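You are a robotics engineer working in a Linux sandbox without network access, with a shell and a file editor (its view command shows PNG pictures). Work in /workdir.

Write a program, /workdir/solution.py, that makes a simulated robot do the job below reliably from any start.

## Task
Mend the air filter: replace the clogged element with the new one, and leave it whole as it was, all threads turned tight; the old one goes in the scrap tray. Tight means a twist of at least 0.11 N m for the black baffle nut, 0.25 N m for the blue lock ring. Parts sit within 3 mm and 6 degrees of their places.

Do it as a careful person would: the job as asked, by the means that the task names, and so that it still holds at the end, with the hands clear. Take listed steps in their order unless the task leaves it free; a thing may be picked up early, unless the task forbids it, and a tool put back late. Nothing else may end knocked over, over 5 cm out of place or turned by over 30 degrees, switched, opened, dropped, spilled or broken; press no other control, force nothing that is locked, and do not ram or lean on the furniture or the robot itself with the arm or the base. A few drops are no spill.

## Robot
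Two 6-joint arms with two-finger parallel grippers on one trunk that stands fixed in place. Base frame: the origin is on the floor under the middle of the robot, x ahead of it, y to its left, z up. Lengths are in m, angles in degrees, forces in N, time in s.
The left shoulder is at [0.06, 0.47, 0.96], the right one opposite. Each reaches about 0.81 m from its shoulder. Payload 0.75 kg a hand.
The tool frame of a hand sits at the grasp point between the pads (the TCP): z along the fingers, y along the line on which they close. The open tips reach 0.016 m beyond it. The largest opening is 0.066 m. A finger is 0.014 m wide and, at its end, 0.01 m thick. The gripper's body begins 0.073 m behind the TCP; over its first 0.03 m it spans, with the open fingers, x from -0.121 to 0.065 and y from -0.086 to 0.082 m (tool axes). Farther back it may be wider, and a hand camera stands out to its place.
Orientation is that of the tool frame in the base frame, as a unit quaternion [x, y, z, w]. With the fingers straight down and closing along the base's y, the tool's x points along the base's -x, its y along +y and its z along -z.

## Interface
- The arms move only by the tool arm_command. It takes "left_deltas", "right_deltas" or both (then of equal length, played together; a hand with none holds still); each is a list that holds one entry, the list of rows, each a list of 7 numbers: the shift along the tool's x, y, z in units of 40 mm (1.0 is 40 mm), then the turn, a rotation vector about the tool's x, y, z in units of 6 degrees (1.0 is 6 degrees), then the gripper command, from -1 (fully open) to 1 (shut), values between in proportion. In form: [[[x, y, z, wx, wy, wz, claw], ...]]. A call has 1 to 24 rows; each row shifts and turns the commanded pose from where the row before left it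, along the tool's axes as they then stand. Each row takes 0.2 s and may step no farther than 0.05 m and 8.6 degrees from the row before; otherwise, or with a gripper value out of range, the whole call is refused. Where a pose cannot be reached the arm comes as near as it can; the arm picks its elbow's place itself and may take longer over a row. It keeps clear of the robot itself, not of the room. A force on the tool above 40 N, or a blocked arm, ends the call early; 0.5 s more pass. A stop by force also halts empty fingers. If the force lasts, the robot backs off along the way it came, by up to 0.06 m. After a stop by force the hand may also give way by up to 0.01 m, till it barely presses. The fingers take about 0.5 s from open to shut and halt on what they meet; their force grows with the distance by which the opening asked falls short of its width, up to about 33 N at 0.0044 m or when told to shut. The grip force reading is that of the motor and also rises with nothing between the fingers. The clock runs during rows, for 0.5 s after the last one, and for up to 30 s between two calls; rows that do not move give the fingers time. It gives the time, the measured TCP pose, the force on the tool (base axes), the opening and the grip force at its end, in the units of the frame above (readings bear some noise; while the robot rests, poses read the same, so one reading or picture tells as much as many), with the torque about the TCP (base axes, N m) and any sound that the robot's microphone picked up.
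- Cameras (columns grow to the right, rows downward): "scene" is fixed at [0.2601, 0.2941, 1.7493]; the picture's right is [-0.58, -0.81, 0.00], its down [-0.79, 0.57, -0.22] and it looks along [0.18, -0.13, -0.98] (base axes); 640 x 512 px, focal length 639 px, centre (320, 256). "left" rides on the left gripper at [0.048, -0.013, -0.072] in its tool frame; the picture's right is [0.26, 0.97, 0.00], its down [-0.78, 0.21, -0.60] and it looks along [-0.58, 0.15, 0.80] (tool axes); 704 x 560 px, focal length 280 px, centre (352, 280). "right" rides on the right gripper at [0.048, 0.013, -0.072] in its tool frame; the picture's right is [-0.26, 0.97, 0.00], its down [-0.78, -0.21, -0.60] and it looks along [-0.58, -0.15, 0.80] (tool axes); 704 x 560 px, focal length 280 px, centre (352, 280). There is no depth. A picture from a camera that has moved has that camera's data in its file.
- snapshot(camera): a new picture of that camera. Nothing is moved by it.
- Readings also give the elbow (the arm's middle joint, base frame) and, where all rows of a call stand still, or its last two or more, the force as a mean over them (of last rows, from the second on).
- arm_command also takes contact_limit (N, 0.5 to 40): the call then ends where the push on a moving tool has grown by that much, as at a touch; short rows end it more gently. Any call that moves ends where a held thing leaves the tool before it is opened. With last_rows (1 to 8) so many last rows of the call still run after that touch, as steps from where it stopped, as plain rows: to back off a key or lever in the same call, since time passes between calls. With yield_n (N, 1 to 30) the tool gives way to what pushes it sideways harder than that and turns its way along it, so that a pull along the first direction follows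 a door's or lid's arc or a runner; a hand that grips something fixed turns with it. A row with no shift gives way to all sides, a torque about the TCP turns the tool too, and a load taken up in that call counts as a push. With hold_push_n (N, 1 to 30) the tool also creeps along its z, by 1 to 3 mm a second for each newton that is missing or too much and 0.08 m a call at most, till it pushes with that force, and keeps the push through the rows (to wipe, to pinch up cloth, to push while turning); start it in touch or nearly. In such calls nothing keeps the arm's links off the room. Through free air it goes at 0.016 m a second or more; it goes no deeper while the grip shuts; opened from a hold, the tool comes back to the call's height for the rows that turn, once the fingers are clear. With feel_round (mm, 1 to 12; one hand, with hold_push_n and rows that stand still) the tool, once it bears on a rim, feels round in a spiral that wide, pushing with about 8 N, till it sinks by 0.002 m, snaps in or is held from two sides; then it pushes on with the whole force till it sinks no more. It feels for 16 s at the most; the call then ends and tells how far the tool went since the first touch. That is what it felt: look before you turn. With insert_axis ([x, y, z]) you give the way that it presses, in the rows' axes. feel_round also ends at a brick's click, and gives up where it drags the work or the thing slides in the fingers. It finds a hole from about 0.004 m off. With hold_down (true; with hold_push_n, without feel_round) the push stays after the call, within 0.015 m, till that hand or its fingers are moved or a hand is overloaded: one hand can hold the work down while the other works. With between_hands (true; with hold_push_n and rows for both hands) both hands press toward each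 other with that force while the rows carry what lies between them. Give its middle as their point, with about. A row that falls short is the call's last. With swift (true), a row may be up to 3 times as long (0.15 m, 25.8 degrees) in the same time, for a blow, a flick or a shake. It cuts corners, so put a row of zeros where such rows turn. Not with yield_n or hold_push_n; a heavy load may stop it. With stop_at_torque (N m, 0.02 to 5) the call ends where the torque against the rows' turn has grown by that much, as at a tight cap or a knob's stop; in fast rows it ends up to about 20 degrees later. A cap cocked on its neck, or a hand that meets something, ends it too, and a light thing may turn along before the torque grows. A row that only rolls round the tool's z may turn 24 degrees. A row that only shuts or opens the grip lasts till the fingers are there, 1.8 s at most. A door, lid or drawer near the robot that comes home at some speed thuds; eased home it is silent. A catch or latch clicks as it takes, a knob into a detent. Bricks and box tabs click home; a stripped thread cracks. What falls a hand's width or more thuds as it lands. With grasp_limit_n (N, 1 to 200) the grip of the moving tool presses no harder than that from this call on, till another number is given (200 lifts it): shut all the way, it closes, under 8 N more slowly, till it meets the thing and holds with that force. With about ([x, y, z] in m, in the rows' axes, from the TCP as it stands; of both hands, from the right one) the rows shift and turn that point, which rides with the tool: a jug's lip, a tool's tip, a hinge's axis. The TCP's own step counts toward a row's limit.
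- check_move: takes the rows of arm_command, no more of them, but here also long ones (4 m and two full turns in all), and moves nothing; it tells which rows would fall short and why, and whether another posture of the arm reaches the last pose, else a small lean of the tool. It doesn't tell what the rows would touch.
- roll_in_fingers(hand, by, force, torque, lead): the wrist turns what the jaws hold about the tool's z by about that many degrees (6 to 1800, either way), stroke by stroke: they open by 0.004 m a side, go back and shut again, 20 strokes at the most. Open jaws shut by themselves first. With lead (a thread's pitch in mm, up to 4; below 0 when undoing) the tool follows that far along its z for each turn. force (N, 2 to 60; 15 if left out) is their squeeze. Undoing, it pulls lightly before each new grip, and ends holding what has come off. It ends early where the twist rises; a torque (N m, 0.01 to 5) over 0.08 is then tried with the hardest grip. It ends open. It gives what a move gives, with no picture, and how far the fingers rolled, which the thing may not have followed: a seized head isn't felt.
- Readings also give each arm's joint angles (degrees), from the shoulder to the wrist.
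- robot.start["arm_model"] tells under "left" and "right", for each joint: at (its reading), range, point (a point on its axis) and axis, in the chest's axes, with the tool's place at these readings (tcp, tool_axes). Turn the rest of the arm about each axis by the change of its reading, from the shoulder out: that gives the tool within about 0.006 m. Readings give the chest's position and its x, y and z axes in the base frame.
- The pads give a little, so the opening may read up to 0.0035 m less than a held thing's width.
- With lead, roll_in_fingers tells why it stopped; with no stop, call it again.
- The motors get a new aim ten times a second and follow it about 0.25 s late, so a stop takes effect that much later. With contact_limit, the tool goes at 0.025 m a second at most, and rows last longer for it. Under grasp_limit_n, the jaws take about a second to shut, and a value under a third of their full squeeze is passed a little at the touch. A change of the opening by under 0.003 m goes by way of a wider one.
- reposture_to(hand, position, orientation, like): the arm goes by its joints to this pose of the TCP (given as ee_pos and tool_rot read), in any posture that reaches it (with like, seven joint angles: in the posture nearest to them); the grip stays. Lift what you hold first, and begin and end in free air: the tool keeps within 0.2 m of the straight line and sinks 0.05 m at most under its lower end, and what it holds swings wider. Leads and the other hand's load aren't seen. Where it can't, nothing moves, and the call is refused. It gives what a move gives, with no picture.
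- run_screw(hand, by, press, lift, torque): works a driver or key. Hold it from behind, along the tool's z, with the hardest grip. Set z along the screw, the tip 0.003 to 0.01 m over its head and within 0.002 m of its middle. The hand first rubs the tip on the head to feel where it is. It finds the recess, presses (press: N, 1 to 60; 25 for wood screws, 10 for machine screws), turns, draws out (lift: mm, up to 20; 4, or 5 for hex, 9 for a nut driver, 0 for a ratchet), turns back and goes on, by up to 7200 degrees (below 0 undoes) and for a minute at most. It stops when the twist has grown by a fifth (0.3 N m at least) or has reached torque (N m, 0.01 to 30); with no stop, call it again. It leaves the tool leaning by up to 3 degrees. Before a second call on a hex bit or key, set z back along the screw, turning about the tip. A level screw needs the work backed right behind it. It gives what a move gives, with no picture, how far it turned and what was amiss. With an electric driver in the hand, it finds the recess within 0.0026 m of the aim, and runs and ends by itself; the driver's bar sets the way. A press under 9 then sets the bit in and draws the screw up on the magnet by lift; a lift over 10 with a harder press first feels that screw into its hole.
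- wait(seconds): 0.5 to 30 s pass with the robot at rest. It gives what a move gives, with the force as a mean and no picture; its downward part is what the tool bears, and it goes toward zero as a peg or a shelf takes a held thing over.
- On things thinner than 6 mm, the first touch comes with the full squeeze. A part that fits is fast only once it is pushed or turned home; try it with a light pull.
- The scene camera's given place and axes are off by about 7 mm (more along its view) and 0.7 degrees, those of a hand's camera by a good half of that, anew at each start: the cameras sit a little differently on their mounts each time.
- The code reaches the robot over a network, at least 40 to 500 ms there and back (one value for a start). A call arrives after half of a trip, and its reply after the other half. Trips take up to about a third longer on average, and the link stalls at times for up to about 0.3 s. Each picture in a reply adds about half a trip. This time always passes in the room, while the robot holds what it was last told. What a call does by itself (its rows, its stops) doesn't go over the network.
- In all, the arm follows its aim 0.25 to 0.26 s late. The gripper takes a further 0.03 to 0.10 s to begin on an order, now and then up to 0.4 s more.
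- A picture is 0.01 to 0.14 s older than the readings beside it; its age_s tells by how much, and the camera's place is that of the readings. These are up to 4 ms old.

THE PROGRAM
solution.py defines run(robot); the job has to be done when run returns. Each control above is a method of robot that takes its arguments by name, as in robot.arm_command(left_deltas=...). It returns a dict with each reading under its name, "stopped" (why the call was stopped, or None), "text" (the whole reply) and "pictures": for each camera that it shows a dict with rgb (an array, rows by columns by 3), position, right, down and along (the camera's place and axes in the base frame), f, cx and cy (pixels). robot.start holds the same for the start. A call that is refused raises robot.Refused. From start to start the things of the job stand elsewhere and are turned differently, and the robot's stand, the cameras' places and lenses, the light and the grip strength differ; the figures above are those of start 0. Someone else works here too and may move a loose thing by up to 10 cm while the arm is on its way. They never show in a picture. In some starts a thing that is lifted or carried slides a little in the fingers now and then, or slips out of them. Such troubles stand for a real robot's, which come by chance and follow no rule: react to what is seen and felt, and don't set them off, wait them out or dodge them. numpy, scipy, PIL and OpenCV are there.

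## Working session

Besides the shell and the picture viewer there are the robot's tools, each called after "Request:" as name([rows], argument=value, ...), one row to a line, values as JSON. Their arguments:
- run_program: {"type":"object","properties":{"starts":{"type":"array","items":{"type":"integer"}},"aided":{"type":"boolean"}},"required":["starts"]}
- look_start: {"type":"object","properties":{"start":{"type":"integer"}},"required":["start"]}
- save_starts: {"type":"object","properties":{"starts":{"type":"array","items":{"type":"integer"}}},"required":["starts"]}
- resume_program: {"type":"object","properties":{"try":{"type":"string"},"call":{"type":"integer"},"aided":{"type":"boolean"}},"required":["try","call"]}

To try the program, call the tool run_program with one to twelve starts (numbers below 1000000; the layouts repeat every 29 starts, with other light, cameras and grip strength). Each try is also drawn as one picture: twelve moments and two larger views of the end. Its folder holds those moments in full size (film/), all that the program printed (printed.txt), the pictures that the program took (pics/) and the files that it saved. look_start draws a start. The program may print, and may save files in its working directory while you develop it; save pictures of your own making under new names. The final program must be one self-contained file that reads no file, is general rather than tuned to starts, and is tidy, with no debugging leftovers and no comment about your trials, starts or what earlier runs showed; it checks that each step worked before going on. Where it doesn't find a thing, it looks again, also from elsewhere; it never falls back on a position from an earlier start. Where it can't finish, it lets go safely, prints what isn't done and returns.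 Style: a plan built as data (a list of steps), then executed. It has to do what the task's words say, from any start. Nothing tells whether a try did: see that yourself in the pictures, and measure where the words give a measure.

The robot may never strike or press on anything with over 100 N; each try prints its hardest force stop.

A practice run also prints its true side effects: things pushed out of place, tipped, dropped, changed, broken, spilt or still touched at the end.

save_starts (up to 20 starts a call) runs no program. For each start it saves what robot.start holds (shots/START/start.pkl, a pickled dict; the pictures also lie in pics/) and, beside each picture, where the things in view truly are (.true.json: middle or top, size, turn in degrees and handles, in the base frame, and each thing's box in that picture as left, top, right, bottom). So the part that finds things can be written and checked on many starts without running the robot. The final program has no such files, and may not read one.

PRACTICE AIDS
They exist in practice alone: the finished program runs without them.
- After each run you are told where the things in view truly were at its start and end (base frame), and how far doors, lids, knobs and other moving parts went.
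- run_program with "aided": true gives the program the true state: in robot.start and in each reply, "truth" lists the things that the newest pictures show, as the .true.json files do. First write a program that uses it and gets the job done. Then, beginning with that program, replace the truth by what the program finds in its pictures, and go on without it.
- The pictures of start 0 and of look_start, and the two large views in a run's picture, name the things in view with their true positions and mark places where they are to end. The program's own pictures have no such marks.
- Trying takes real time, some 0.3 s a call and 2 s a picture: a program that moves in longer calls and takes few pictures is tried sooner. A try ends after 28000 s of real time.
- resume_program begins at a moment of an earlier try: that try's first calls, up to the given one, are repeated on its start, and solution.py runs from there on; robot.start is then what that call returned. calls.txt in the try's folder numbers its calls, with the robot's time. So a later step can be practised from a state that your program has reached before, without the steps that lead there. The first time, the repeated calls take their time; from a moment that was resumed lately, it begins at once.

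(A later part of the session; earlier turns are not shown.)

```bash
mkdir -p /workdir/src; cd /workdir/src; cat > a_geo.py <<'E'
import math

import cv2
import numpy as np
from scipy import ndimage
from scipy.spatial.transform import Rotation

inv = np.linalg.inv
norm = np.linalg.norm
UP = np.array([0.0, 0.0, 1.0])
JOINTS = [0, 1, 3, 4, 5, 6]      # the third of the seven readings is a dummy
TIP = 0.016                      # the fingertips reach this far beyond the TCP
OPEN = 0.066


class Trouble(Exception):
    """A step could not be done."""


# ---------------------------------------------------------------- geometry

def frame(rotation=None, origin=(0, 0, 0)):
    pose = np.eye(4)
    pose[:3, 3] = origin
    if rotation is not None:
        pose[:3, :3] = rotation
    return pose


def turned(vector):
    """Rotation matrix of a rotation vector in degrees."""
    return cv2.Rodrigues(np.radians(np.asarray(vector, float)))[0]


def turn_of(matrix):
    return Rotation.from_matrix(matrix).as_rotvec(degrees=True)


def apply(pose, points):
    return np.asarray(points) @ pose[:3, :3].T + pose[:3, 3]


def unit(vector):
    return vector / np.maximum(norm(vector, axis=-1, keepdims=True), 1e-12)


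def wrap(degrees):
    return (degrees + 180) % 360 - 180


def pointing_down(position, yaw):
    """Tool pose with the fingers straight down; at yaw 0 they close along y."""
    return frame(turned((0, 0, yaw)) @ np.diag([-1.0, 1.0, -1.0]), position)


def yaw_of(tool):
    return math.degrees(math.atan2(-tool[0, 1], tool[1, 1]))


def lean_of(pose):
    return math.degrees(math.acos(min(1.0, abs(pose[2, 2]))))


def difference(a, b):
    """Shift (m) and turn (rad) that take pose a to pose b, in a's axes."""
    step = inv(a) @ b
    return np.r_[step[:3, 3], np.radians(turn_of(step[:3, :3]))]


def moved(pose, step):
    return pose @ frame(turned(np.degrees(step[3:])), step[:3])

E
cat > b_vis.py <<'E'

# ---------------------------------------------------------------- pictures

class View:
    """A picture with its camera's pose and the colour channels that edges are sought in."""

    def __init__(self, picture):
        self.rgb = np.asarray(picture["rgb"])
        self.f, self.centre = picture["f"], np.array([picture["cx"], picture["cy"]])
        axes = np.stack([picture["right"], picture["down"], picture["along"]], 1)
        self.pose = frame(Rotation.from_matrix(axes).as_matrix(), picture["position"])
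        self.blind = np.zeros(self.rgb.shape[:2], bool)
        red, green, blue = cv2.split(self.rgb.astype(np.float32))
        light = (red + green + blue) / 3
        share = 110 / (light + 10)
        self.channel = {
            "light": light,
            "dark": -light,
            "grey": ((red + blue) / 2 - green) * share,
            "blue": (blue - (red + green) / 2) * share,
            "yellow": (np.minimum(red, green) - blue) * share,
        }

    def pixels(self, points):
        """Pixels of points given in the camera's frame."""
        return self.centre + self.f * points[..., :2] / np.maximum(points[..., 2:], 1e-3)

    def project(self, points):
        return self.pixels(apply(inv(self.pose), points))

    def on_level(self, pixel, height):
        """Where the ray through a pixel meets the level plane at that height."""
        ray = self.pose[:3, :3] @ np.r_[(np.asarray(pixel) - self.centre) / self.f, 1]
        return self.pose[:3, 3] + ray * (height - self.pose[2, 3]) / min(ray[2], -1e-3)

    def sees(self, pixels):
        rows, columns = self.blind.shape
        u, v = pixels[..., 0], pixels[..., 1]
        inside = (u > 3) & (v > 3) & (u < columns - 3) & (v < rows - 3)
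        return inside & ~self.blind[np.clip(v, 0, rows - 1).astype(int), np.clip(u, 0, columns - 1).astype(int)]

    def sample(self, image, pixels):
        flat = (pixels.reshape(len(pixels), -1, 2) - 0.5).astype(np.float32)
        values = cv2.remap(image, flat[..., 0], flat[..., 1], cv2.INTER_LINEAR, borderMode=cv2.BORDER_REPLICATE)
        return values.reshape(pixels.shape[:-1])


# An outline is (points, tangents, outward directions). A model maps the camera's place, in the
# thing's own frame, to a list of (channel, outline); the channel falls off in the outward direction.

def segment(start, end, outward, count):
    start, end = np.array(start, float), np.array(end, float)
    along = (np.arange(count)[:, None] + 0.5) / count
    return start + along * (end - start), np.tile(unit(end - start), (count, 1)), np.tile(outward, (count, 1)) * 1.0


def circle(radius, height, count, centre=(0, 0), outward=1):
    angle = np.arange(count) * 2 * np.pi / count
    out = np.stack([np.cos(angle), np.sin(angle), 0 * angle], 1)
    return out * radius + (*centre, height), np.cross(UP, out), out * outward


def joined(*outlines):
    return tuple(np.concatenate(column) for column in zip(*outlines))


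def where(outline, keep):
    return tuple(column[keep] for column in outline)


def facing(outline, eye):
    return ((eye - outline[0]) * outline[2]).sum(1) > 0


def flanks(eye, radius, low, high, count):
    """The two straight sides of a cylinder's silhouette."""
    reach = norm(eye[:2])
    if reach < 1.2 * radius:
        return where(circle(radius, low, 1), [False])
    sides = []
    for sign in (-1, 1):
        angle = math.atan2(eye[1], eye[0]) + sign * math.acos(radius / reach)
        out = np.array([math.cos(angle), math.sin(angle), 0])
        sides.append(segment(out * radius + low * UP, out * radius + high * UP, out, count))
    return joined(*sides)


def rims(eye, radius, low, high, count, centre=(0, 0)):
    """The round ends of a cylinder's silhouette."""
    outline = circle(radius, high, count, centre)
    near = facing(outline, eye)
    outline[0][near if eye[2] > low else ~near, 2] = low
    return outline


def behind(eye, points, columns):
    """Which points are hidden by columns (radius, low, high) that stand on the z axis."""
    hidden = np.zeros(len(points), bool)
    ray = eye - points
    rise = np.where(abs(ray[:, 2]) < 1e-6, 1e-6, ray[:, 2])
    nearest = -(points[:, :2] * ray[:, :2]).sum(1) / np.maximum((ray[:, :2] ** 2).sum(1), 1e-12)
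    for radius, low, high in columns:
        first, last = np.sort(np.clip([(low - points[:, 2]) / rise, (high - points[:, 2]) / rise], 0, 1), 0)
        closest = points[:, :2] + np.clip(nearest, first, last)[:, None] * ray[:, :2]
        hidden |= (norm(closest, axis=1) < radius) & (last > first)
    return hidden


def visible(eye, outline, columns):
    return where(outline, ~behind(eye, outline[0], columns))


def find_edges(view, channel, pixels, normals, reach):
    """Offsets along the normals to the strongest nearby fall of a channel, and where one was found."""
    steps = np.arange(-reach - 1.5, reach + 1.51, 0.5)
    sideways = normals[:, ::-1] * (-1, 1)
    probes = (pixels[:, None, None] + steps[:, None, None] * normals[:, None, None]
              + np.array([-1, 0, 1])[:, None] * sideways[:, None, None])
    profile = view.sample(view.channel[channel], probes).mean(2)
    fall, steps = profile[:, :-4] - profile[:, 4:], steps[2:-2]
    peak = (fall[:, 1:-1] >= fall[:, :-2]) & (fall[:, 1:-1] > fall[:, 2:])
    score = np.where(peak, (fall * np.exp(-0.5 * (steps / (0.8 * reach + 1)) ** 2))[:, 1:-1], -1e9)
    row, best = np.arange(len(pixels)), score.argmax(1) + 1
    before, top, after = fall[row, best - 1], fall[row, best], fall[row, best + 1]
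    offset = steps[best] + 0.25 * (before - after) / np.minimum(before - 2 * top + after, -1e-6)
    return offset, peak[row, best - 1] & (top > 5)


def outline_in(view, relative, outline):
    """The pixels and outward normals of an outline's part that the view shows, and its points."""
    points, tangents, outward = outline
    pixels = view.pixels(apply(relative, points))
    normals = unit(view.pixels(apply(relative, points + 1e-4 * tangents)) - pixels)[:, ::-1] * (1, -1)
    normals *= np.sign(((view.pixels(apply(relative, points + 1e-4 * outward)) - pixels) * normals).sum(1))[:, None]
    keep = view.sees(pixels)
    return pixels[keep], normals[keep], points[keep]


class Fit:
    """The pose at which a model's outlines lie on a picture's edges.

    spread is how far (m, m, m, rad, rad, rad in the thing's own axes) the pose may lie from the
    guess; support is the share of the outline in view that was found, count its number of points.
    """

    def __init__(self, view, model, guess, spread, reaches=(6, 4, 2.5, 2)):
        camera = inv(view.pose)
        prior = np.diag((0.4 / np.asarray(spread, float)) ** 2)
        self.pose, self.support, self.count, self.information = guess, 0.0, 0, np.zeros((6, 6))
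        for reach in reaches:
            relative, found, shown = camera @ self.pose, [], 0
            for channel, outline in model(inv(relative)[:3, 3]):
                pixels, normals, points = outline_in(view, relative, outline)
                if len(pixels):
                    offset, good = find_edges(view, channel, pixels, normals, reach)
                    found.append(where((points, pixels + offset[:, None] * normals, normals), good))
                    shown += len(pixels)
            if not found:
                return
            points, edges, normals = joined(*found)
            for turn in range(5):
                relative = camera @ self.pose
                seen = apply(relative, points)
                miss = ((view.pixels(seen) - edges) * normals).sum(1)
                depth = np.maximum(seen[:, 2:], 1e-3)
                slope = view.f / depth * np.c_[normals, -(normals * seen[:, :2] / depth).sum(1)] @ relative[:3, :3]
                jacobian = np.c_[slope, np.cross(points, slope)]
                weight = (1 + (miss / max(0.6, 0.6 * reach * 0.6 ** turn)) ** 2) ** -2
                self.information = jacobian.T @ (jacobian * weight[:, None])
                pull = jacobian.T @ (weight * miss) + prior @ difference(guess, self.pose)
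                self.pose = moved(self.pose, -np.linalg.solve(self.information + prior, pull))
            self.count = int((abs(miss) < 1.0).sum())
            self.support = self.count / shown


def sweep(view, model, guess, span, step, yaws=(0,), band=0.003):
    """The level shift and turn of a guess at which the model's outlines show the most contrast."""
    line = np.arange(-span, span + 1e-9, step)
    shifts = np.array([(x, y, 0) for x in line for y in line])
    blur = max(0.6, 0.4 * step * view.f / norm(guess[:3, 3] - view.pose[:3, 3]))
    smooth, best = {}, (-np.inf, guess)
    for yaw in yaws:
        pose = frame(turned((0, 0, yaw)) @ guess[:3, :3], guess[:3, 3])
        score = np.zeros(len(shifts))
        for channel, outline in model(apply(inv(pose), view.pose[:3, 3])):
            points, _, outward = where(outline, slice(None, None, 3))
            if len(points) == 0:
                continue
            if channel not in smooth:
                smooth[channel] = cv2.GaussianBlur(view.channel[channel], (0, 0), blur)
            inner, outer = (view.project(apply(pose, points + sign * band * outward) + shifts[:, None])
                            for sign in (-1, 1))
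            contrast = view.sample(smooth[channel], inner) - view.sample(smooth[channel], outer)
            score += (np.clip(contrast, -20, 20) * view.sees(outer) * view.sees(inner)).sum(1)
        if score.max() > best[0]:
            best = score.max(), frame(origin=shifts[score.argmax()]) @ pose
    return best[1]


# ---------------------------------------------------------------- shapes

def finger_model(opening):
    """The three straight edges of each finger's silhouette, in the tool frame."""
    lines = []
    for side in (-1, 1):
        heel = np.array([-0.0022, side * opening / 2, TIP])
        back = np.array([-0.362, side * 0.1, -1])
        shoulder = np.array([0.0077, side * (opening / 2 + 0.0019), TIP])
        ridge = np.array([0.198, side * 0.44, -1])
        lines += [segment(heel + (0.0015, 0, 0), heel + (0.0088, 0, 0), (0, 0, 1), 14),
                  segment(heel + 0.002 * back, heel + 0.04 * back, (-1, 0, 0), 40),
                  segment(shoulder + 0.003 * ridge, shoulder + 0.02 * ridge, (1, 0, 0), 30)]
    return lambda eye: [("dark", joined(*lines))]


def finger_hulls(opening):
    """Convex pieces, in the tool frame, that enclose what a hand's camera sees of its fingers."""
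    pieces = []
    for side in (-1, 1):
        corners = [(-0.0022, 0, TIP), (0.0081, 0, TIP), (0.0081, 0.002, TIP), (-0.0022, 0.002, TIP),
                   (-0.024, 0.006, -0.044), (0.02, 0.006, -0.044), (0.02, 0.029, -0.044), (-0.024, 0.029, -0.044)]
        pieces.append(np.array([(x, side * (opening / 2 + y), z) for x, y, z in corners]))
    return pieces


def base_model(columns, ring_on=False):
    """The filter's plate and bolts, z up from the bench; columns are what stands on its axis."""
    corners = [(0.05, -0.07), (0.05, 0.07), (-0.05, 0.07), (-0.05, -0.07)]
    outward = [(1, 0, 0), (0, 1, 0), (-1, 0, 0), (0, -1, 0)]
    plate = joined(*[segment((*corners[k], 0.008), (*corners[(k + 1) % 4], 0.008), outward[k], 40) for k in range(4)])
    columns = [(0.041, 0, 0.048), (0.027, 0.04, 0.061), *columns]

    def model(eye):
        bolts = joined(*[rims(eye, 0.0048, 0.0093, 0.0132, 24, (x, y)) for x in (-0.039, 0.039) for y in (-0.059, 0.059)])
        parts = [("grey", visible(eye, plate, columns)), ("dark", visible(eye, bolts, columns))]
        if ring_on:
            parts.append(("blue", visible(eye, rims(eye, 0.0291, 0.0494, 0.066, 72), [(0.021, 0.067, 0.133)])))
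        return parts
    return model

E
cat > c_arm.py <<'E'

# ---------------------------------------------------------------- arms

class Arm:
    """One arm, steered in true coordinates.

    The true joint angles are the readings plus offsets that are learnt from pictures of the filter's
    plate. Each joint trails its command by its sag plus its friction, so commands lead by as much.
    """

    FRICTION = np.array([0.2, 1.2, 0.47, 0.25, 0.25, 0.3])
    OFFSET_SPREAD = np.array([2.5, 0.6, 0.6, 5.0, 2.0, 4.0])

    def __init__(self, robot, name):
        self.robot, self.name = robot, name
        model, chest = robot.start["arm_model"][name], np.array(robot.start["chest position"])
        axes = np.array(robot.start["chest axes"]).T
        self.zero = np.array(model["at"])[JOINTS]
        self.limits = np.array(model["range"])[JOINTS]
        self.pivots = np.array(model["point"])[JOINTS] @ axes.T + chest
        self.axes = unit(np.array(model["axis"])[JOINTS] @ axes.T)
        self.home = frame(Rotation.from_matrix(axes @ np.array(model["tool_axes"]).T).as_matrix(),
                          axes @ model["tcp"] + chest)
        self.shoulder = self.pivots[1]
        self.offsets = np.zeros(6)
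        self.covariance = np.diag(np.r_[self.OFFSET_SPREAD, 0.02, 0.02, 0.005, 5.0] ** 2)
        self.sag = np.array([0.0, -1.05, 0.6, 0.0, -0.6, 0.0])
        self.claw = -1.0
        self.read(robot.start)
        self.command = self.joints.copy()
        self.last_look = self.joints.copy()
        self.mount = inv(self.forward(self.joints)[0]) @ View(robot.start["pictures"][name]).pose

    def forward(self, joints):
        """The tool's pose at these joint angles, and its Jacobian (per radian)."""
        chain, axes, pivots = np.eye(4), [], []
        for axis, pivot, angle in zip(self.axes, self.pivots, joints - self.zero):
            axes.append(chain[:3, :3] @ axis)
            pivots.append(apply(chain, pivot))
            rotation = turned(axis * angle)
            chain = chain @ frame(rotation, pivot - rotation @ pivot)
        tool = chain @ self.home
        return tool, np.c_[np.cross(axes, tool[:3, 3] - np.array(pivots)), axes].T

    def solve(self, tool, seed):
        """The joint readings at which the tool truly has this pose, or None."""
        joints = seed + self.offsets
        for _ in range(40):
            now, jacobian = self.forward(joints)
            miss = np.r_[tool[:3, 3] - now[:3, 3], np.radians(turn_of(tool[:3, :3] @ now[:3, :3].T))]
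            if abs(miss).max() < 1e-5:
                joints = joints - self.offsets
                margin = np.array([2, 4, 12, 2, 2, 2])
                inside = (joints > self.limits[:, 0] + margin) & (joints < self.limits[:, 1] - margin)
                return joints if inside.all() else None
            step = np.degrees(np.linalg.solve(jacobian.T @ jacobian + 1e-6 * np.eye(6), jacobian.T @ miss))
            joints = joints + step / max(1, abs(step).max() / 20)
        return None

    def read(self, reply):
        """Take in a reply; the TCP's position refines the rounded joint angles."""
        self.reply = reply
        joints = np.array(reply[self.name + "_joint angles"])[JOINTS]
        tool, jacobian = self.forward(joints)
        slope = np.radians(jacobian[:3])
        miss = np.array(reply[self.name + "_ee_pos"]) - tool[:3, 3]
        self.joints = joints + slope.T @ np.linalg.solve(slope @ slope.T + 0.005 ** 2 * np.eye(3), miss)
        self.opening = reply[self.name + "_opening"]
        return reply

    @property
    def tool(self):
        return self.forward(self.joints + self.offsets)[0]

    def play(self, commands, **options):
        """Send joint commands as rows. Returns False if the robot stopped on the way."""
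        rows, poses, pose = [], [], self.forward(self.command)[0]
        for command in commands:
            target = self.forward(command)[0]
            step = difference(pose, target)
            turn = np.degrees(step[3:])
            rolls = norm(step[:3]) < 1e-6 and norm(turn[:2]) < 1e-4
            parts = max(1, math.ceil(norm(step[:3]) / 0.048), math.ceil(norm(turn) / (23.9 if rolls else 8.5)))
            for part in range(parts):
                shift = turned(-turn * part / parts) @ step[:3] / parts
                row = np.r_[shift / 0.04, turn / parts / 6, self.claw]
                rows.append([0.0 if abs(value) < 1e-7 else float(value) for value in row])
            pose = target
        self.command = commands[-1]
        for first in range(0, len(rows), 24):
            reply = self.read(self.robot.arm_command(**{self.name + "_deltas": [rows[first:first + 24]]}, **options))
            if reply["stopped"]:
                self.command = self.joints + self.sag
                return False
        return True

    def follow(self, path, learn=True):
        """Run through joint readings, each command leading by the sag and the friction."""
        commands, last = [], self.joints
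        lead = self.command - self.joints - self.sag
        for joints in path:
            way = np.where(abs(joints - last) > 0.03, np.sign(joints - last), 0)
            wanted = np.where(way != 0, way * self.FRICTION, np.clip(lead, -self.FRICTION, self.FRICTION))
            if abs(wanted - lead)[1] > 1 and abs(joints - last)[:5].max() < 3:
                commands.append(last + self.sag + lead + 0.85 * (wanted - lead))
            lead, last = wanted, joints
            commands.append(joints + self.sag + lead)
        through = self.play(commands)
        if through and learn:
            self.sag += 0.7 * np.where(way != 0, path[-1] - self.joints, 0)
        return through

    def line(self, target, step):
        """Joint readings along the straight way to a pose."""
        start, path, joints = self.tool, [], self.joints
        end = self.solve(target, self.seed(target))
        if end is None:
            raise Trouble(f"the {self.name} hand cannot reach {np.round(target[:3, 3], 3)}")
        roll = end[5] - joints[5] - (end[0] - joints[0]) * np.sign(self.axes[0, 2] * self.axes[5, 2]) * -1
        roll *= np.sign(self.axes[5] @ self.home[:3, 2])
        rest = turn_of(target[:3, :3] @ (start[:3, :3] @ turned((0, 0, roll))).T)
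        shift = target[:3, 3] - start[:3, 3]
        count = max(1, math.ceil(norm(shift) / step), math.ceil((abs(roll) + norm(rest)) / 7.5))
        for share in np.arange(1, count) / count:
            rotation = turned(rest * share) @ start[:3, :3] @ turned((0, 0, roll * share))
            joints = self.solve(frame(rotation, start[:3, 3] + shift * share), joints)
            if joints is None:
                return [self.joints + (end - self.joints) * k / count for k in range(1, count + 1)]
            path.append(joints)
        return path + [end]

    def bearing(self, point):
        """The yaw at which the wrist stands in the middle of its range over this point."""
        return math.degrees(math.atan2(point[1] - self.shoulder[1], point[0] - self.shoulder[0]))

    def seed(self, tool):
        bearing = self.bearing(tool[:3, 3])
        waist = self.zero[0] + wrap(bearing - self.bearing(self.home[:3, 3])) * np.sign(self.axes[0, 2])
        return np.array([waist, 30, 70, 0, 80, wrap(yaw_of(tool) - bearing) * np.sign(self.axes[5, 2])])

    def reaches(self, tool):
        return self.solve(tool, self.seed(tool)) is not None

    def move(self, target, step=0.03, within=None, learn=True):
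        """Go straight to a pose; with within, correct until the TCP is that near."""
        for _ in range(5):
            if not self.follow(self.line(target, step), learn):
                raise Trouble(f"the {self.name} arm was stopped: {self.reply['stopped']}")
            miss = target[:3, 3] - self.tool[:3, 3]
            if within is None or (norm(miss[:2]) < within and abs(miss[2]) < 2 * within):
                return

    def grip(self, opening, force=200):
        self.claw = float(np.clip(1 - 2 * opening / OPEN, -1, 1))
        self.play([self.command], grasp_limit_n=force)

    def look(self):
        view = View(self.robot.snapshot(camera=self.name)["pictures"][self.name])
        view.pose = self.tool @ self.mount
        for piece in finger_hulls(self.opening):
            self.mask(view, piece)
        return view

    def mask(self, view, points):
        """Leave out of a view what a convex thing, given in the tool frame, covers."""
        hull = cv2.convexHull(np.clip(view.pixels(apply(inv(self.mount), points)), -3000, 3000).astype(np.int32))
        cover = cv2.fillConvexPoly(np.zeros(view.blind.shape, np.uint8), hull, 1)
        view.blind |= cv2.dilate(cover, np.ones((7, 7), np.uint8)) > 0

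    def find_mount(self):
        """Place the camera on the hand by where it sees the open fingers."""
        view = self.look()
        view.blind[:], view.pose = False, self.mount
        fit = Fit(view, finger_model(OPEN), np.eye(4), [0.005] * 3 + [0.008] * 3, (24, 16, 8, 4, 2.5, 2))
        if fit.support > 0.75:
            self.mount = inv(fit.pose) @ self.mount
        return fit.support > 0.75

    def place_by(self, view, model):
        """Update the joint offsets and the filter's place from a view of its base."""
        travel = abs(self.joints - self.last_look)[:5].max()
        covariance = self.covariance + np.diag(np.r_[np.full(6, 0.04 + 0.006 * travel), np.zeros(4)] ** 2)

        def seen(state):
            camera = self.forward(self.joints + state[:6])[0] @ self.mount
            return inv(camera) @ frame(turned((0, 0, state[9])), state[6:9])

        state = np.r_[self.offsets, self.base]
        expected = seen(state)
        slope = np.array([difference(expected, seen(state + 1e-4 * axis)) / 1e-4 for axis in np.eye(10)]).T
        doubt = np.sqrt(np.diag(slope @ covariance @ slope.T))
        guess = view.pose @ expected
        if doubt[:2].max() > 0.003:
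            guess = sweep(view, model, guess, 0.036, 0.003, (-6, -3, 0, 3, 6))
        reaches = (12, 8, 4, 2.5, 2) if doubt[:2].max() > 0.0015 else (6, 4, 2.5, 2)
        fit = Fit(view, model, guess, np.maximum(3 * doubt, [0.004] * 3 + [0.02] * 3), reaches)
        self.fit = fit
        if fit.support < 0.6 or fit.count < 60:
            return False
        noise = inv(fit.information / 0.5 ** 2 + np.eye(6)) + np.diag([1e-4] * 3 + [5e-4] * 3) ** 2
        gain = covariance @ slope.T @ inv(slope @ covariance @ slope.T + noise)
        measured, estimate = inv(view.pose) @ fit.pose, state
        for _ in range(3):
            estimate = state + gain @ (difference(seen(estimate), measured) + slope @ (estimate - state))
        self.offsets, self.base = estimate[:6], estimate[6:]
        self.covariance = (np.eye(10) - gain @ slope) @ covariance
        self.last_look = self.joints.copy()
        view.pose = self.tool @ self.mount
        self.jump = apply(inv(view.pose @ seen(estimate)), view.pose @ [0,0,0,1] @ np.eye(4)[:, :3]) - apply(inv(expected), [0, 0, 0])
        return True

E
cat > /workdir/dev/dbg.py <<'E'

import pickle, time
np.set_printoptions(precision=2, suppress=True, linewidth=170)
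def mm(v): return np.round(np.asarray(v)*1000,1).tolist()
def state(arm,tag=''):
    T=arm.tool; r=arm.reply; h=arm.name
    print(f"{r['time']:.0f}",tag,'rel',mm(T[:3,3]-arm.base[:3]),'lean',np.round(turn_of(T[:3,:3]@pointing_down((0,0,0),yaw_of(T))[:3,:3].T)[:2],1).tolist(),'q6 %.1f'%arm.joints[5],
      'lag',np.round(arm.command-arm.joints-arm.sag,1).tolist(),'op',mm(arm.opening),r[h+'_grasp_force'],'F',r[h+'_contact_force'],'Tz',r[h+'_ft_torque'][2],r['stopped'] or '',[f'{k}={v}' for k,v in r.items() if 'sound' in k or 'hear' in k] or '')
def truth(r,name):
    for t in r.get('truth',[]):
        if t['name']==name: return t
def tr(r,*names):
    for n in names:
        t=truth(r,n)
        if t: print('    truth',n,t['centre'],'yaw',t['yaw'],'tilt',t['tilt'],t['foot_top_z'])
E
cat > /workdir/dev/mk.sh <<'E'
#!/bin/bash
cd /workdir; cat src/[a-y]_*.py dev/dbg.py "$1" > solution.py; python3 -c "import ast;ast.parse(open('/workdir/solution.py').read())"
E
chmod +x /workdir/dev/mk.sh; cat > /workdir/dev/e1.py <<'E'
def run(robot):
    arm=Arm(robot,'left'); other=Arm(robot,'right')
    other.move(pointing_down((.3,-.3,1.05),35))
    F=np.array(truth(robot.start,'blue lock ring')['centre']); arm.base=np.r_[F[:2],.74,0]
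    yaw=arm.bearing(F)
    at=lambda z,dy=0:pointing_down(arm.base[:3]+(0,0,z),yaw+dy)
    M=base_model([(.032,.04,.068),(.022,.06,.133)],True)
    arm.move(at(.2)); state(arm)
    print(arm.find_mount(),mm(arm.mount[:3,3]))
    def look(M):
        v=arm.look(); ok=arm.place_by(v,M); print('   look',ok,'%.2f'%arm.fit.support,arm.fit.count,'jump',mm(arm.jump),arm.offsets,mm(arm.base[:3]),arm.base[3])
    look(M)
    for z,dy in((.17,-70),(.17,70),(.15,0),(.11,0),(.08,0),(.070,0)):
        arm.move(at(z,dy),within=.0007); state(arm,z); look(M)
    arm.grip(0,15); state(arm,'grip'); look(M)
    for i in range(6):
        r=robot.roll_in_fingers(hand='left',by=-360,force=20,lead=-1.5); arm.read(r); state(arm,'roll')
        print([l for l in r['text'].split('\n') if not l.startswith(('left_','right_','chest','time'))])
        s=robot.snapshot(camera='left'); tr(s,'blue lock ring','clear filter bowl')
        if arm.opening<.06: break
E
/workdir/dev/mk.sh dev/e1.py
```

```text
(no output)
```

Request:
run_program(starts=[19], aided=true)

```text
start 19: the program ran to its end; ended at 237 s after 45 calls; force stops 0; side effects: none; picture: runs/007_start19/film.png
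truly, at the start (base frame, m): yellow swirl ring middle [0.415, 0.08, 0.796], turned -90.0 degrees; new element middle [0.385, -0.173, 0.755], turned -164.0 degrees; clear filter bowl middle [0.415, 0.08, 0.831], turned -90.0 degrees; black baffle nut middle [0.415, 0.08, 0.836], turned -90.0 degrees; blue lock ring middle [0.415, 0.08, 0.797], turned -90.0 degrees; clogged element middle [0.415, 0.08, 0.814], turned -90.0 degrees; filter scrap top [0.371, 0.308, 0.744], turned -124.0 degrees; scrap tray middle [0.371, 0.308, 0.754], turned -124.0 degrees
truly, at the end (base frame, m): yellow swirl ring middle [0.415, 0.08, 0.796], turned -90.0 degrees; new element middle [0.385, -0.173, 0.755], turned -164.0 degrees; clear filter bowl middle [0.415, 0.08, 0.831], turned -90.0 degrees; black baffle nut middle [0.415, 0.08, 0.836], turned -90.0 degrees; blue lock ring middle [0.415, 0.08, 0.798], turned 92.0 degrees; clogged element middle [0.415, 0.08, 0.814], turned -90.0 degrees; filter scrap top [0.371, 0.308, 0.744], turned -124.0 degrees; leaflet middle [0.642, 0.086, 0.873], turned -93.0 degrees; scrap tray middle [0.371, 0.308, 0.754], turned -124.0 degrees; green abrasive flap middle [0.381, -0.494, 0.766], turned 0.0 degrees; blue abrasive flap middle [0.445, -0.494, 0.766], turned 0.0 degrees; blue abrasive flap middle [0.381, -0.54, 0.766], turned 0.0 degrees; red abrasive flap middle [0.445, -0.54, 0.766], turned 0.0 degrees; red abrasive flap middle [0.509, -0.494, 0.766], turned 0.0 degrees; red abrasive flap middle [0.381, -0.586, 0.766], turned 0.0 degrees; cream flap holder middle [0.445, -0.54, 0.747], turned -90.0 degrees
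ed pose is now the measured one 
['stopped: the force on the tool changed by as much as was asked; the commanded pose is now the measured one', 'fingers rolled: 0.0', 'strokes: 0']
    truth blue lock ring [0.415, 0.08, 0.798] yaw 56.0 tilt 0 [0.79, 0.807]
    truth clear filter bowl [0.415, 0.08, 0.831] yaw -90.0 tilt 0 [0.792, 0.871]
160 roll rel [2.0, -0.6, 61.5] lean [0.8, 2.2] q6 176.1 lag [0.7, -1.4, 2.8, -1.4, -3.0, -176.3] op 65.8 0.0 F [3.3, -3.4, 2.4] Tz 0.14 the force on the tool changed by as much as was asked; the commanded pose is now the measured one 
['stopped: the force on the tool changed by as much as was asked; the commanded pose is now the measured one', 'fingers rolled: -40.0', 'strokes: 1']
    truth blue lock ring [0.415, 0.08, 0.798] yaw 97.0 tilt 0 [0.79, 0.807]
    truth clear filter bowl [0.415, 0.08, 0.831] yaw -90.0 tilt 0 [0.792, 0.871]
185 roll rel [3.3, -1.2, 61.9] lean [0.3, 2.6] q6 175.8 lag [1.0, -1.6, 3.3, -2.1, -3.2, -176.0] op 65.8 0.1 F [6.1, -6.2, 2.9] Tz 0.09 the force on the tool changed by as much as was asked; the commanded pose is now the measured one 
['stopped: the force on the tool changed by as much as was asked; the commanded pose is now the measured one', 'fingers rolled: 0.0', 'strokes: 0']
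    truth blue lock ring [0.415, 0.08, 0.798] yaw 97.0 tilt 0 [0.79, 0.807]
    truth clear filter bowl [0.415, 0.08, 0.831] yaw -90.0 tilt 0 [0.792, 0.871]
211 roll rel [3.8, -4.1, 62.1] lean [0.3, 3.3] q6 165.5 lag [1.0, -2.4, 5.0, -2.6, -4.6, -165.7] op 65.7 0.1 F [3.8, -4.2, 2.5] Tz 0.11 the force on the tool changed by as much as was asked; the commanded pose is now the measured one 
['stopped: the force on the tool changed by as much as was asked; the commanded pose is now the measured one', 'fingers rolled: 0.0', 'strokes: 0']
    truth blue lock ring [0.415, 0.08, 0.798] yaw 97.0 tilt 0 [0.79, 0.807]
    truth clear filter bowl [0.415, 0.08, 0.831] yaw -90.0 tilt 0 [0.792, 0.871]
237 roll rel [4.7, -6.2, 62.5] lean [0.2, 3.8] q6 174.7 lag [1.1, -3.1, 6.3, -3.1, -5.5, -174.9] op 65.8 0.0 F [6.1, -5.6, 3.5] Tz 0.09 the force on the tool changed by as much as was asked; the commanded pose is now the measured one 
['stopped: the force on the tool changed by as much as was asked; the commanded pose is now the measured one', 'fingers rolled: 0.0', 'strokes: 0']
    truth blue lock ring [0.415, 0.08, 0.798] yaw 92.0 tilt 0 [0.79, 0.807]
    truth clear filter bowl [0.415, 0.08, 0.831] yaw -90.0 tilt 0 [0.792, 0.871]
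```

```bash
cd /workdir && ls && ls runs && wc -l src/* dev/* && cat src/a_geo.py src/c_arm.py
```

```text
dev
pics
runs
shots
solution.py
src
start0
003_start0
004_start7
005_start1
006_start0
006_start10
006_start13
006_start19
007_start19
     72 src/a_geo.py
    240 src/b_vis.py
    211 src/c_arm.py
      4 dev/crop.py
     15 dev/dbg.py
     20 dev/e1.py
     41 dev/lib0.py
  13879 dev/m1.png
  16981 dev/m2.png
      2 dev/mk.sh
     11 dev/mont.py
   3343 dev/obs.pkl
    683 dev/obs4.pkl
   4147 dev/res1.pkl
     15 dev/t1.py
     31 dev/t2.py
     30 dev/t3.py
     32 dev/t4.py
     50 dev/t5.py
     11 dev/t6.py
     13 dev/v0.py
    126 dev/v1.py
  39957 total
import math

import cv2
import numpy as np
from scipy import ndimage
from scipy.spatial.transform import Rotation

inv = np.linalg.inv
norm = np.linalg.norm
UP = np.array([0.0, 0.0, 1.0])
JOINTS = [0, 1, 3, 4, 5, 6]      # the third of the seven readings is a dummy
TIP = 0.016                      # the fingertips reach this far beyond the TCP
OPEN = 0.066


class Trouble(Exception):
    """A step could not be done."""


# ---------------------------------------------------------------- geometry

def frame(rotation=None, origin=(0, 0, 0)):
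    pose = np.eye(4)
    pose[:3, 3] = origin
    if rotation is not None:
        pose[:3, :3] = rotation
    return pose


def turned(vector):
    """Rotation matrix of a rotation vector in degrees."""
    return cv2.Rodrigues(np.radians(np.asarray(vector, float)))[0]


def turn_of(matrix):
    return Rotation.from_matrix(matrix).as_rotvec(degrees=True)


def apply(pose, points):
    return np.asarray(points) @ pose[:3, :3].T + pose[:3, 3]


def unit(vector):
    return vector / np.maximum(norm(vector, axis=-1, keepdims=True), 1e-12)


def wrap(degrees):
    return (degrees + 180) % 360 - 180


def pointing_down(position, yaw):
    """Tool pose with the fingers straight down; at yaw 0 they close along y."""
    return frame(turned((0, 0, yaw)) @ np.diag([-1.0, 1.0, -1.0]), position)


def yaw_of(tool):
    return math.degrees(math.atan2(-tool[0, 1], tool[1, 1]))


def lean_of(pose):
    return math.degrees(math.acos(min(1.0, abs(pose[2, 2]))))


def difference(a, b):
    """Shift (m) and turn (rad) that take pose a to pose b, in a's axes."""
    step = inv(a) @ b
    return np.r_[step[:3, 3], np.radians(turn_of(step[:3, :3]))]


def moved(pose, step):
    return pose @ frame(turned(np.degrees(step[3:])), step[:3])


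# ---------------------------------------------------------------- arms

class Arm:
    """One arm, steered in true coordinates.

    The true joint angles are the readings plus offsets that are learnt from pictures of the filter's
    plate. Each joint trails its command by its sag plus its friction, so commands lead by as much.
    """

    FRICTION = np.array([0.2, 1.2, 0.47, 0.25, 0.25, 0.3])
    OFFSET_SPREAD = np.array([2.5, 0.6, 0.6, 5.0, 2.0, 4.0])

    def __init__(self, robot, name):
        self.robot, self.name = robot, name
        model, chest = robot.start["arm_model"][name], np.array(robot.start["chest position"])
        axes = np.array(robot.start["chest axes"]).T
        self.zero = np.array(model["at"])[JOINTS]
        self.limits = np.array(model["range"])[JOINTS]
        self.pivots = np.array(model["point"])[JOINTS] @ axes.T + chest
        self.axes = unit(np.array(model["axis"])[JOINTS] @ axes.T)
        self.home = frame(Rotation.from_matrix(axes @ np.array(model["tool_axes"]).T).as_matrix(),
                          axes @ model["tcp"] + chest)
        self.shoulder = self.pivots[1]
        self.offsets = np.zeros(6)
        self.covariance = np.diag(np.r_[self.OFFSET_SPREAD, 0.02, 0.02, 0.005, 5.0] ** 2)
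        self.sag = np.array([0.0, -1.05, 0.6, 0.0, -0.6, 0.0])
        self.claw = -1.0
        self.read(robot.start)
        self.command = self.joints.copy()
        self.last_look = self.joints.copy()
        self.mount = inv(self.forward(self.joints)[0]) @ View(robot.start["pictures"][name]).pose

    def forward(self, joints):
        """The tool's pose at these joint angles, and its Jacobian (per radian)."""
        chain, axes, pivots = np.eye(4), [], []
        for axis, pivot, angle in zip(self.axes, self.pivots, joints - self.zero):
            axes.append(chain[:3, :3] @ axis)
            pivots.append(apply(chain, pivot))
            rotation = turned(axis * angle)
            chain = chain @ frame(rotation, pivot - rotation @ pivot)
        tool = chain @ self.home
        return tool, np.c_[np.cross(axes, tool[:3, 3] - np.array(pivots)), axes].T

    def solve(self, tool, seed):
        """The joint readings at which the tool truly has this pose, or None."""
        joints = seed + self.offsets
        for _ in range(40):
            now, jacobian = self.forward(joints)
            miss = np.r_[tool[:3, 3] - now[:3, 3], np.radians(turn_of(tool[:3, :3] @ now[:3, :3].T))]
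            if abs(miss).max() < 1e-5:
                joints = joints - self.offsets
                margin = np.array([2, 4, 12, 2, 2, 2])
                inside = (joints > self.limits[:, 0] + margin) & (joints < self.limits[:, 1] - margin)
                return joints if inside.all() else None
            step = np.degrees(np.linalg.solve(jacobian.T @ jacobian + 1e-6 * np.eye(6), jacobian.T @ miss))
            joints = joints + step / max(1, abs(step).max() / 20)
        return None

    def read(self, reply):
        """Take in a reply; the TCP's position refines the rounded joint angles."""
        self.reply = reply
        joints = np.array(reply[self.name + "_joint angles"])[JOINTS]
        tool, jacobian = self.forward(joints)
        slope = np.radians(jacobian[:3])
        miss = np.array(reply[self.name + "_ee_pos"]) - tool[:3, 3]
        self.joints = joints + slope.T @ np.linalg.solve(slope @ slope.T + 0.005 ** 2 * np.eye(3), miss)
        self.opening = reply[self.name + "_opening"]
        return reply

    @property
    def tool(self):
        return self.forward(self.joints + self.offsets)[0]

    def play(self, commands, **options):
        """Send joint commands as rows. Returns False if the robot stopped on the way."""
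        rows, poses, pose = [], [], self.forward(self.command)[0]
        for command in commands:
            target = self.forward(command)[0]
            step = difference(pose, target)
            turn = np.degrees(step[3:])
            rolls = norm(step[:3]) < 1e-6 and norm(turn[:2]) < 1e-4
            parts = max(1, math.ceil(norm(step[:3]) / 0.048), math.ceil(norm(turn) / (23.9 if rolls else 8.5)))
            for part in range(parts):
                shift = turned(-turn * part / parts) @ step[:3] / parts
                row = np.r_[shift / 0.04, turn / parts / 6, self.claw]
                rows.append([0.0 if abs(value) < 1e-7 else float(value) for value in row])
            pose = target
        self.command = commands[-1]
        for first in range(0, len(rows), 24):
            reply = self.read(self.robot.arm_command(**{self.name + "_deltas": [rows[first:first + 24]]}, **options))
            if reply["stopped"]:
                self.command = self.joints + self.sag
                return False
        return True

    def follow(self, path, learn=True):
        """Run through joint readings, each command leading by the sag and the friction."""
        commands, last = [], self.joints
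        lead = self.command - self.joints - self.sag
        for joints in path:
            way = np.where(abs(joints - last) > 0.03, np.sign(joints - last), 0)
            wanted = np.where(way != 0, way * self.FRICTION, np.clip(lead, -self.FRICTION, self.FRICTION))
            if abs(wanted - lead)[1] > 1 and abs(joints - last)[:5].max() < 3:
                commands.append(last + self.sag + lead + 0.85 * (wanted - lead))
            lead, last = wanted, joints
            commands.append(joints + self.sag + lead)
        through = self.play(commands)
        if through and learn:
            self.sag += 0.7 * np.where(way != 0, path[-1] - self.joints, 0)
        return through

    def line(self, target, step):
        """Joint readings along the straight way to a pose."""
        start, path, joints = self.tool, [], self.joints
        end = self.solve(target, self.seed(target))
        if end is None:
            raise Trouble(f"the {self.name} hand cannot reach {np.round(target[:3, 3], 3)}")
        roll = end[5] - joints[5] - (end[0] - joints[0]) * np.sign(self.axes[0, 2] * self.axes[5, 2]) * -1
        roll *= np.sign(self.axes[5] @ self.home[:3, 2])
        rest = turn_of(target[:3, :3] @ (start[:3, :3] @ turned((0, 0, roll))).T)
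        shift = target[:3, 3] - start[:3, 3]
        count = max(1, math.ceil(norm(shift) / step), math.ceil((abs(roll) + norm(rest)) / 7.5))
        for share in np.arange(1, count) / count:
            rotation = turned(rest * share) @ start[:3, :3] @ turned((0, 0, roll * share))
            joints = self.solve(frame(rotation, start[:3, 3] + shift * share), joints)
            if joints is None:
                return [self.joints + (end - self.joints) * k / count for k in range(1, count + 1)]
            path.append(joints)
        return path + [end]

    def bearing(self, point):
        """The yaw at which the wrist stands in the middle of its range over this point."""
        return math.degrees(math.atan2(point[1] - self.shoulder[1], point[0] - self.shoulder[0]))

    def seed(self, tool):
        bearing = self.bearing(tool[:3, 3])
        waist = self.zero[0] + wrap(bearing - self.bearing(self.home[:3, 3])) * np.sign(self.axes[0, 2])
        return np.array([waist, 30, 70, 0, 80, wrap(yaw_of(tool) - bearing) * np.sign(self.axes[5, 2])])

    def reaches(self, tool):
        return self.solve(tool, self.seed(tool)) is not None

    def move(self, target, step=0.03, within=None, learn=True):
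        """Go straight to a pose; with within, correct until the TCP is that near."""
        for _ in range(5):
            if not self.follow(self.line(target, step), learn):
                raise Trouble(f"the {self.name} arm was stopped: {self.reply['stopped']}")
            miss = target[:3, 3] - self.tool[:3, 3]
            if within is None or (norm(miss[:2]) < within and abs(miss[2]) < 2 * within):
                return

    def grip(self, opening, force=200):
        self.claw = float(np.clip(1 - 2 * opening / OPEN, -1, 1))
        self.play([self.command], grasp_limit_n=force)

    def look(self):
        view = View(self.robot.snapshot(camera=self.name)["pictures"][self.name])
        view.pose = self.tool @ self.mount
        for piece in finger_hulls(self.opening):
            self.mask(view, piece)
        return view

    def mask(self, view, points):
        """Leave out of a view what a convex thing, given in the tool frame, covers."""
        hull = cv2.convexHull(np.clip(view.pixels(apply(inv(self.mount), points)), -3000, 3000).astype(np.int32))
        cover = cv2.fillConvexPoly(np.zeros(view.blind.shape, np.uint8), hull, 1)
        view.blind |= cv2.dilate(cover, np.ones((7, 7), np.uint8)) > 0

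    def find_mount(self):
        """Place the camera on the hand by where it sees the open fingers."""
        view = self.look()
        view.blind[:], view.pose = False, self.mount
        fit = Fit(view, finger_model(OPEN), np.eye(4), [0.005] * 3 + [0.008] * 3, (24, 16, 8, 4, 2.5, 2))
        if fit.support > 0.75:
            self.mount = inv(fit.pose) @ self.mount
        return fit.support > 0.75

    def place_by(self, view, model):
        """Update the joint offsets and the filter's place from a view of its base."""
        travel = abs(self.joints - self.last_look)[:5].max()
        covariance = self.covariance + np.diag(np.r_[np.full(6, 0.04 + 0.006 * travel), np.zeros(4)] ** 2)

        def seen(state):
            camera = self.forward(self.joints + state[:6])[0] @ self.mount
            return inv(camera) @ frame(turned((0, 0, state[9])), state[6:9])

        state = np.r_[self.offsets, self.base]
        expected = seen(state)
        slope = np.array([difference(expected, seen(state + 1e-4 * axis)) / 1e-4 for axis in np.eye(10)]).T
        doubt = np.sqrt(np.diag(slope @ covariance @ slope.T))
        guess = view.pose @ expected
        if doubt[:2].max() > 0.003:
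            guess = sweep(view, model, guess, 0.036, 0.003, (-6, -3, 0, 3, 6))
        reaches = (12, 8, 4, 2.5, 2) if doubt[:2].max() > 0.0015 else (6, 4, 2.5, 2)
        fit = Fit(view, model, guess, np.maximum(3 * doubt, [0.004] * 3 + [0.02] * 3), reaches)
        self.fit = fit
        if fit.support < 0.6 or fit.count < 60:
            return False
        noise = inv(fit.information / 0.5 ** 2 + np.eye(6)) + np.diag([1e-4] * 3 + [5e-4] * 3) ** 2
        gain = covariance @ slope.T @ inv(slope @ covariance @ slope.T + noise)
        measured, estimate = inv(view.pose) @ fit.pose, state
        for _ in range(3):
            estimate = state + gain @ (difference(seen(estimate), measured) + slope @ (estimate - state))
        self.offsets, self.base = estimate[:6], estimate[6:]
        self.covariance = (np.eye(10) - gain @ slope) @ covariance
        self.last_look = self.joints.copy()
        view.pose = self.tool @ self.mount
        self.jump = apply(inv(view.pose @ seen(estimate)), view.pose @ [0,0,0,1] @ np.eye(4)[:, :3]) - apply(inv(expected), [0, 0, 0])
        return True
```

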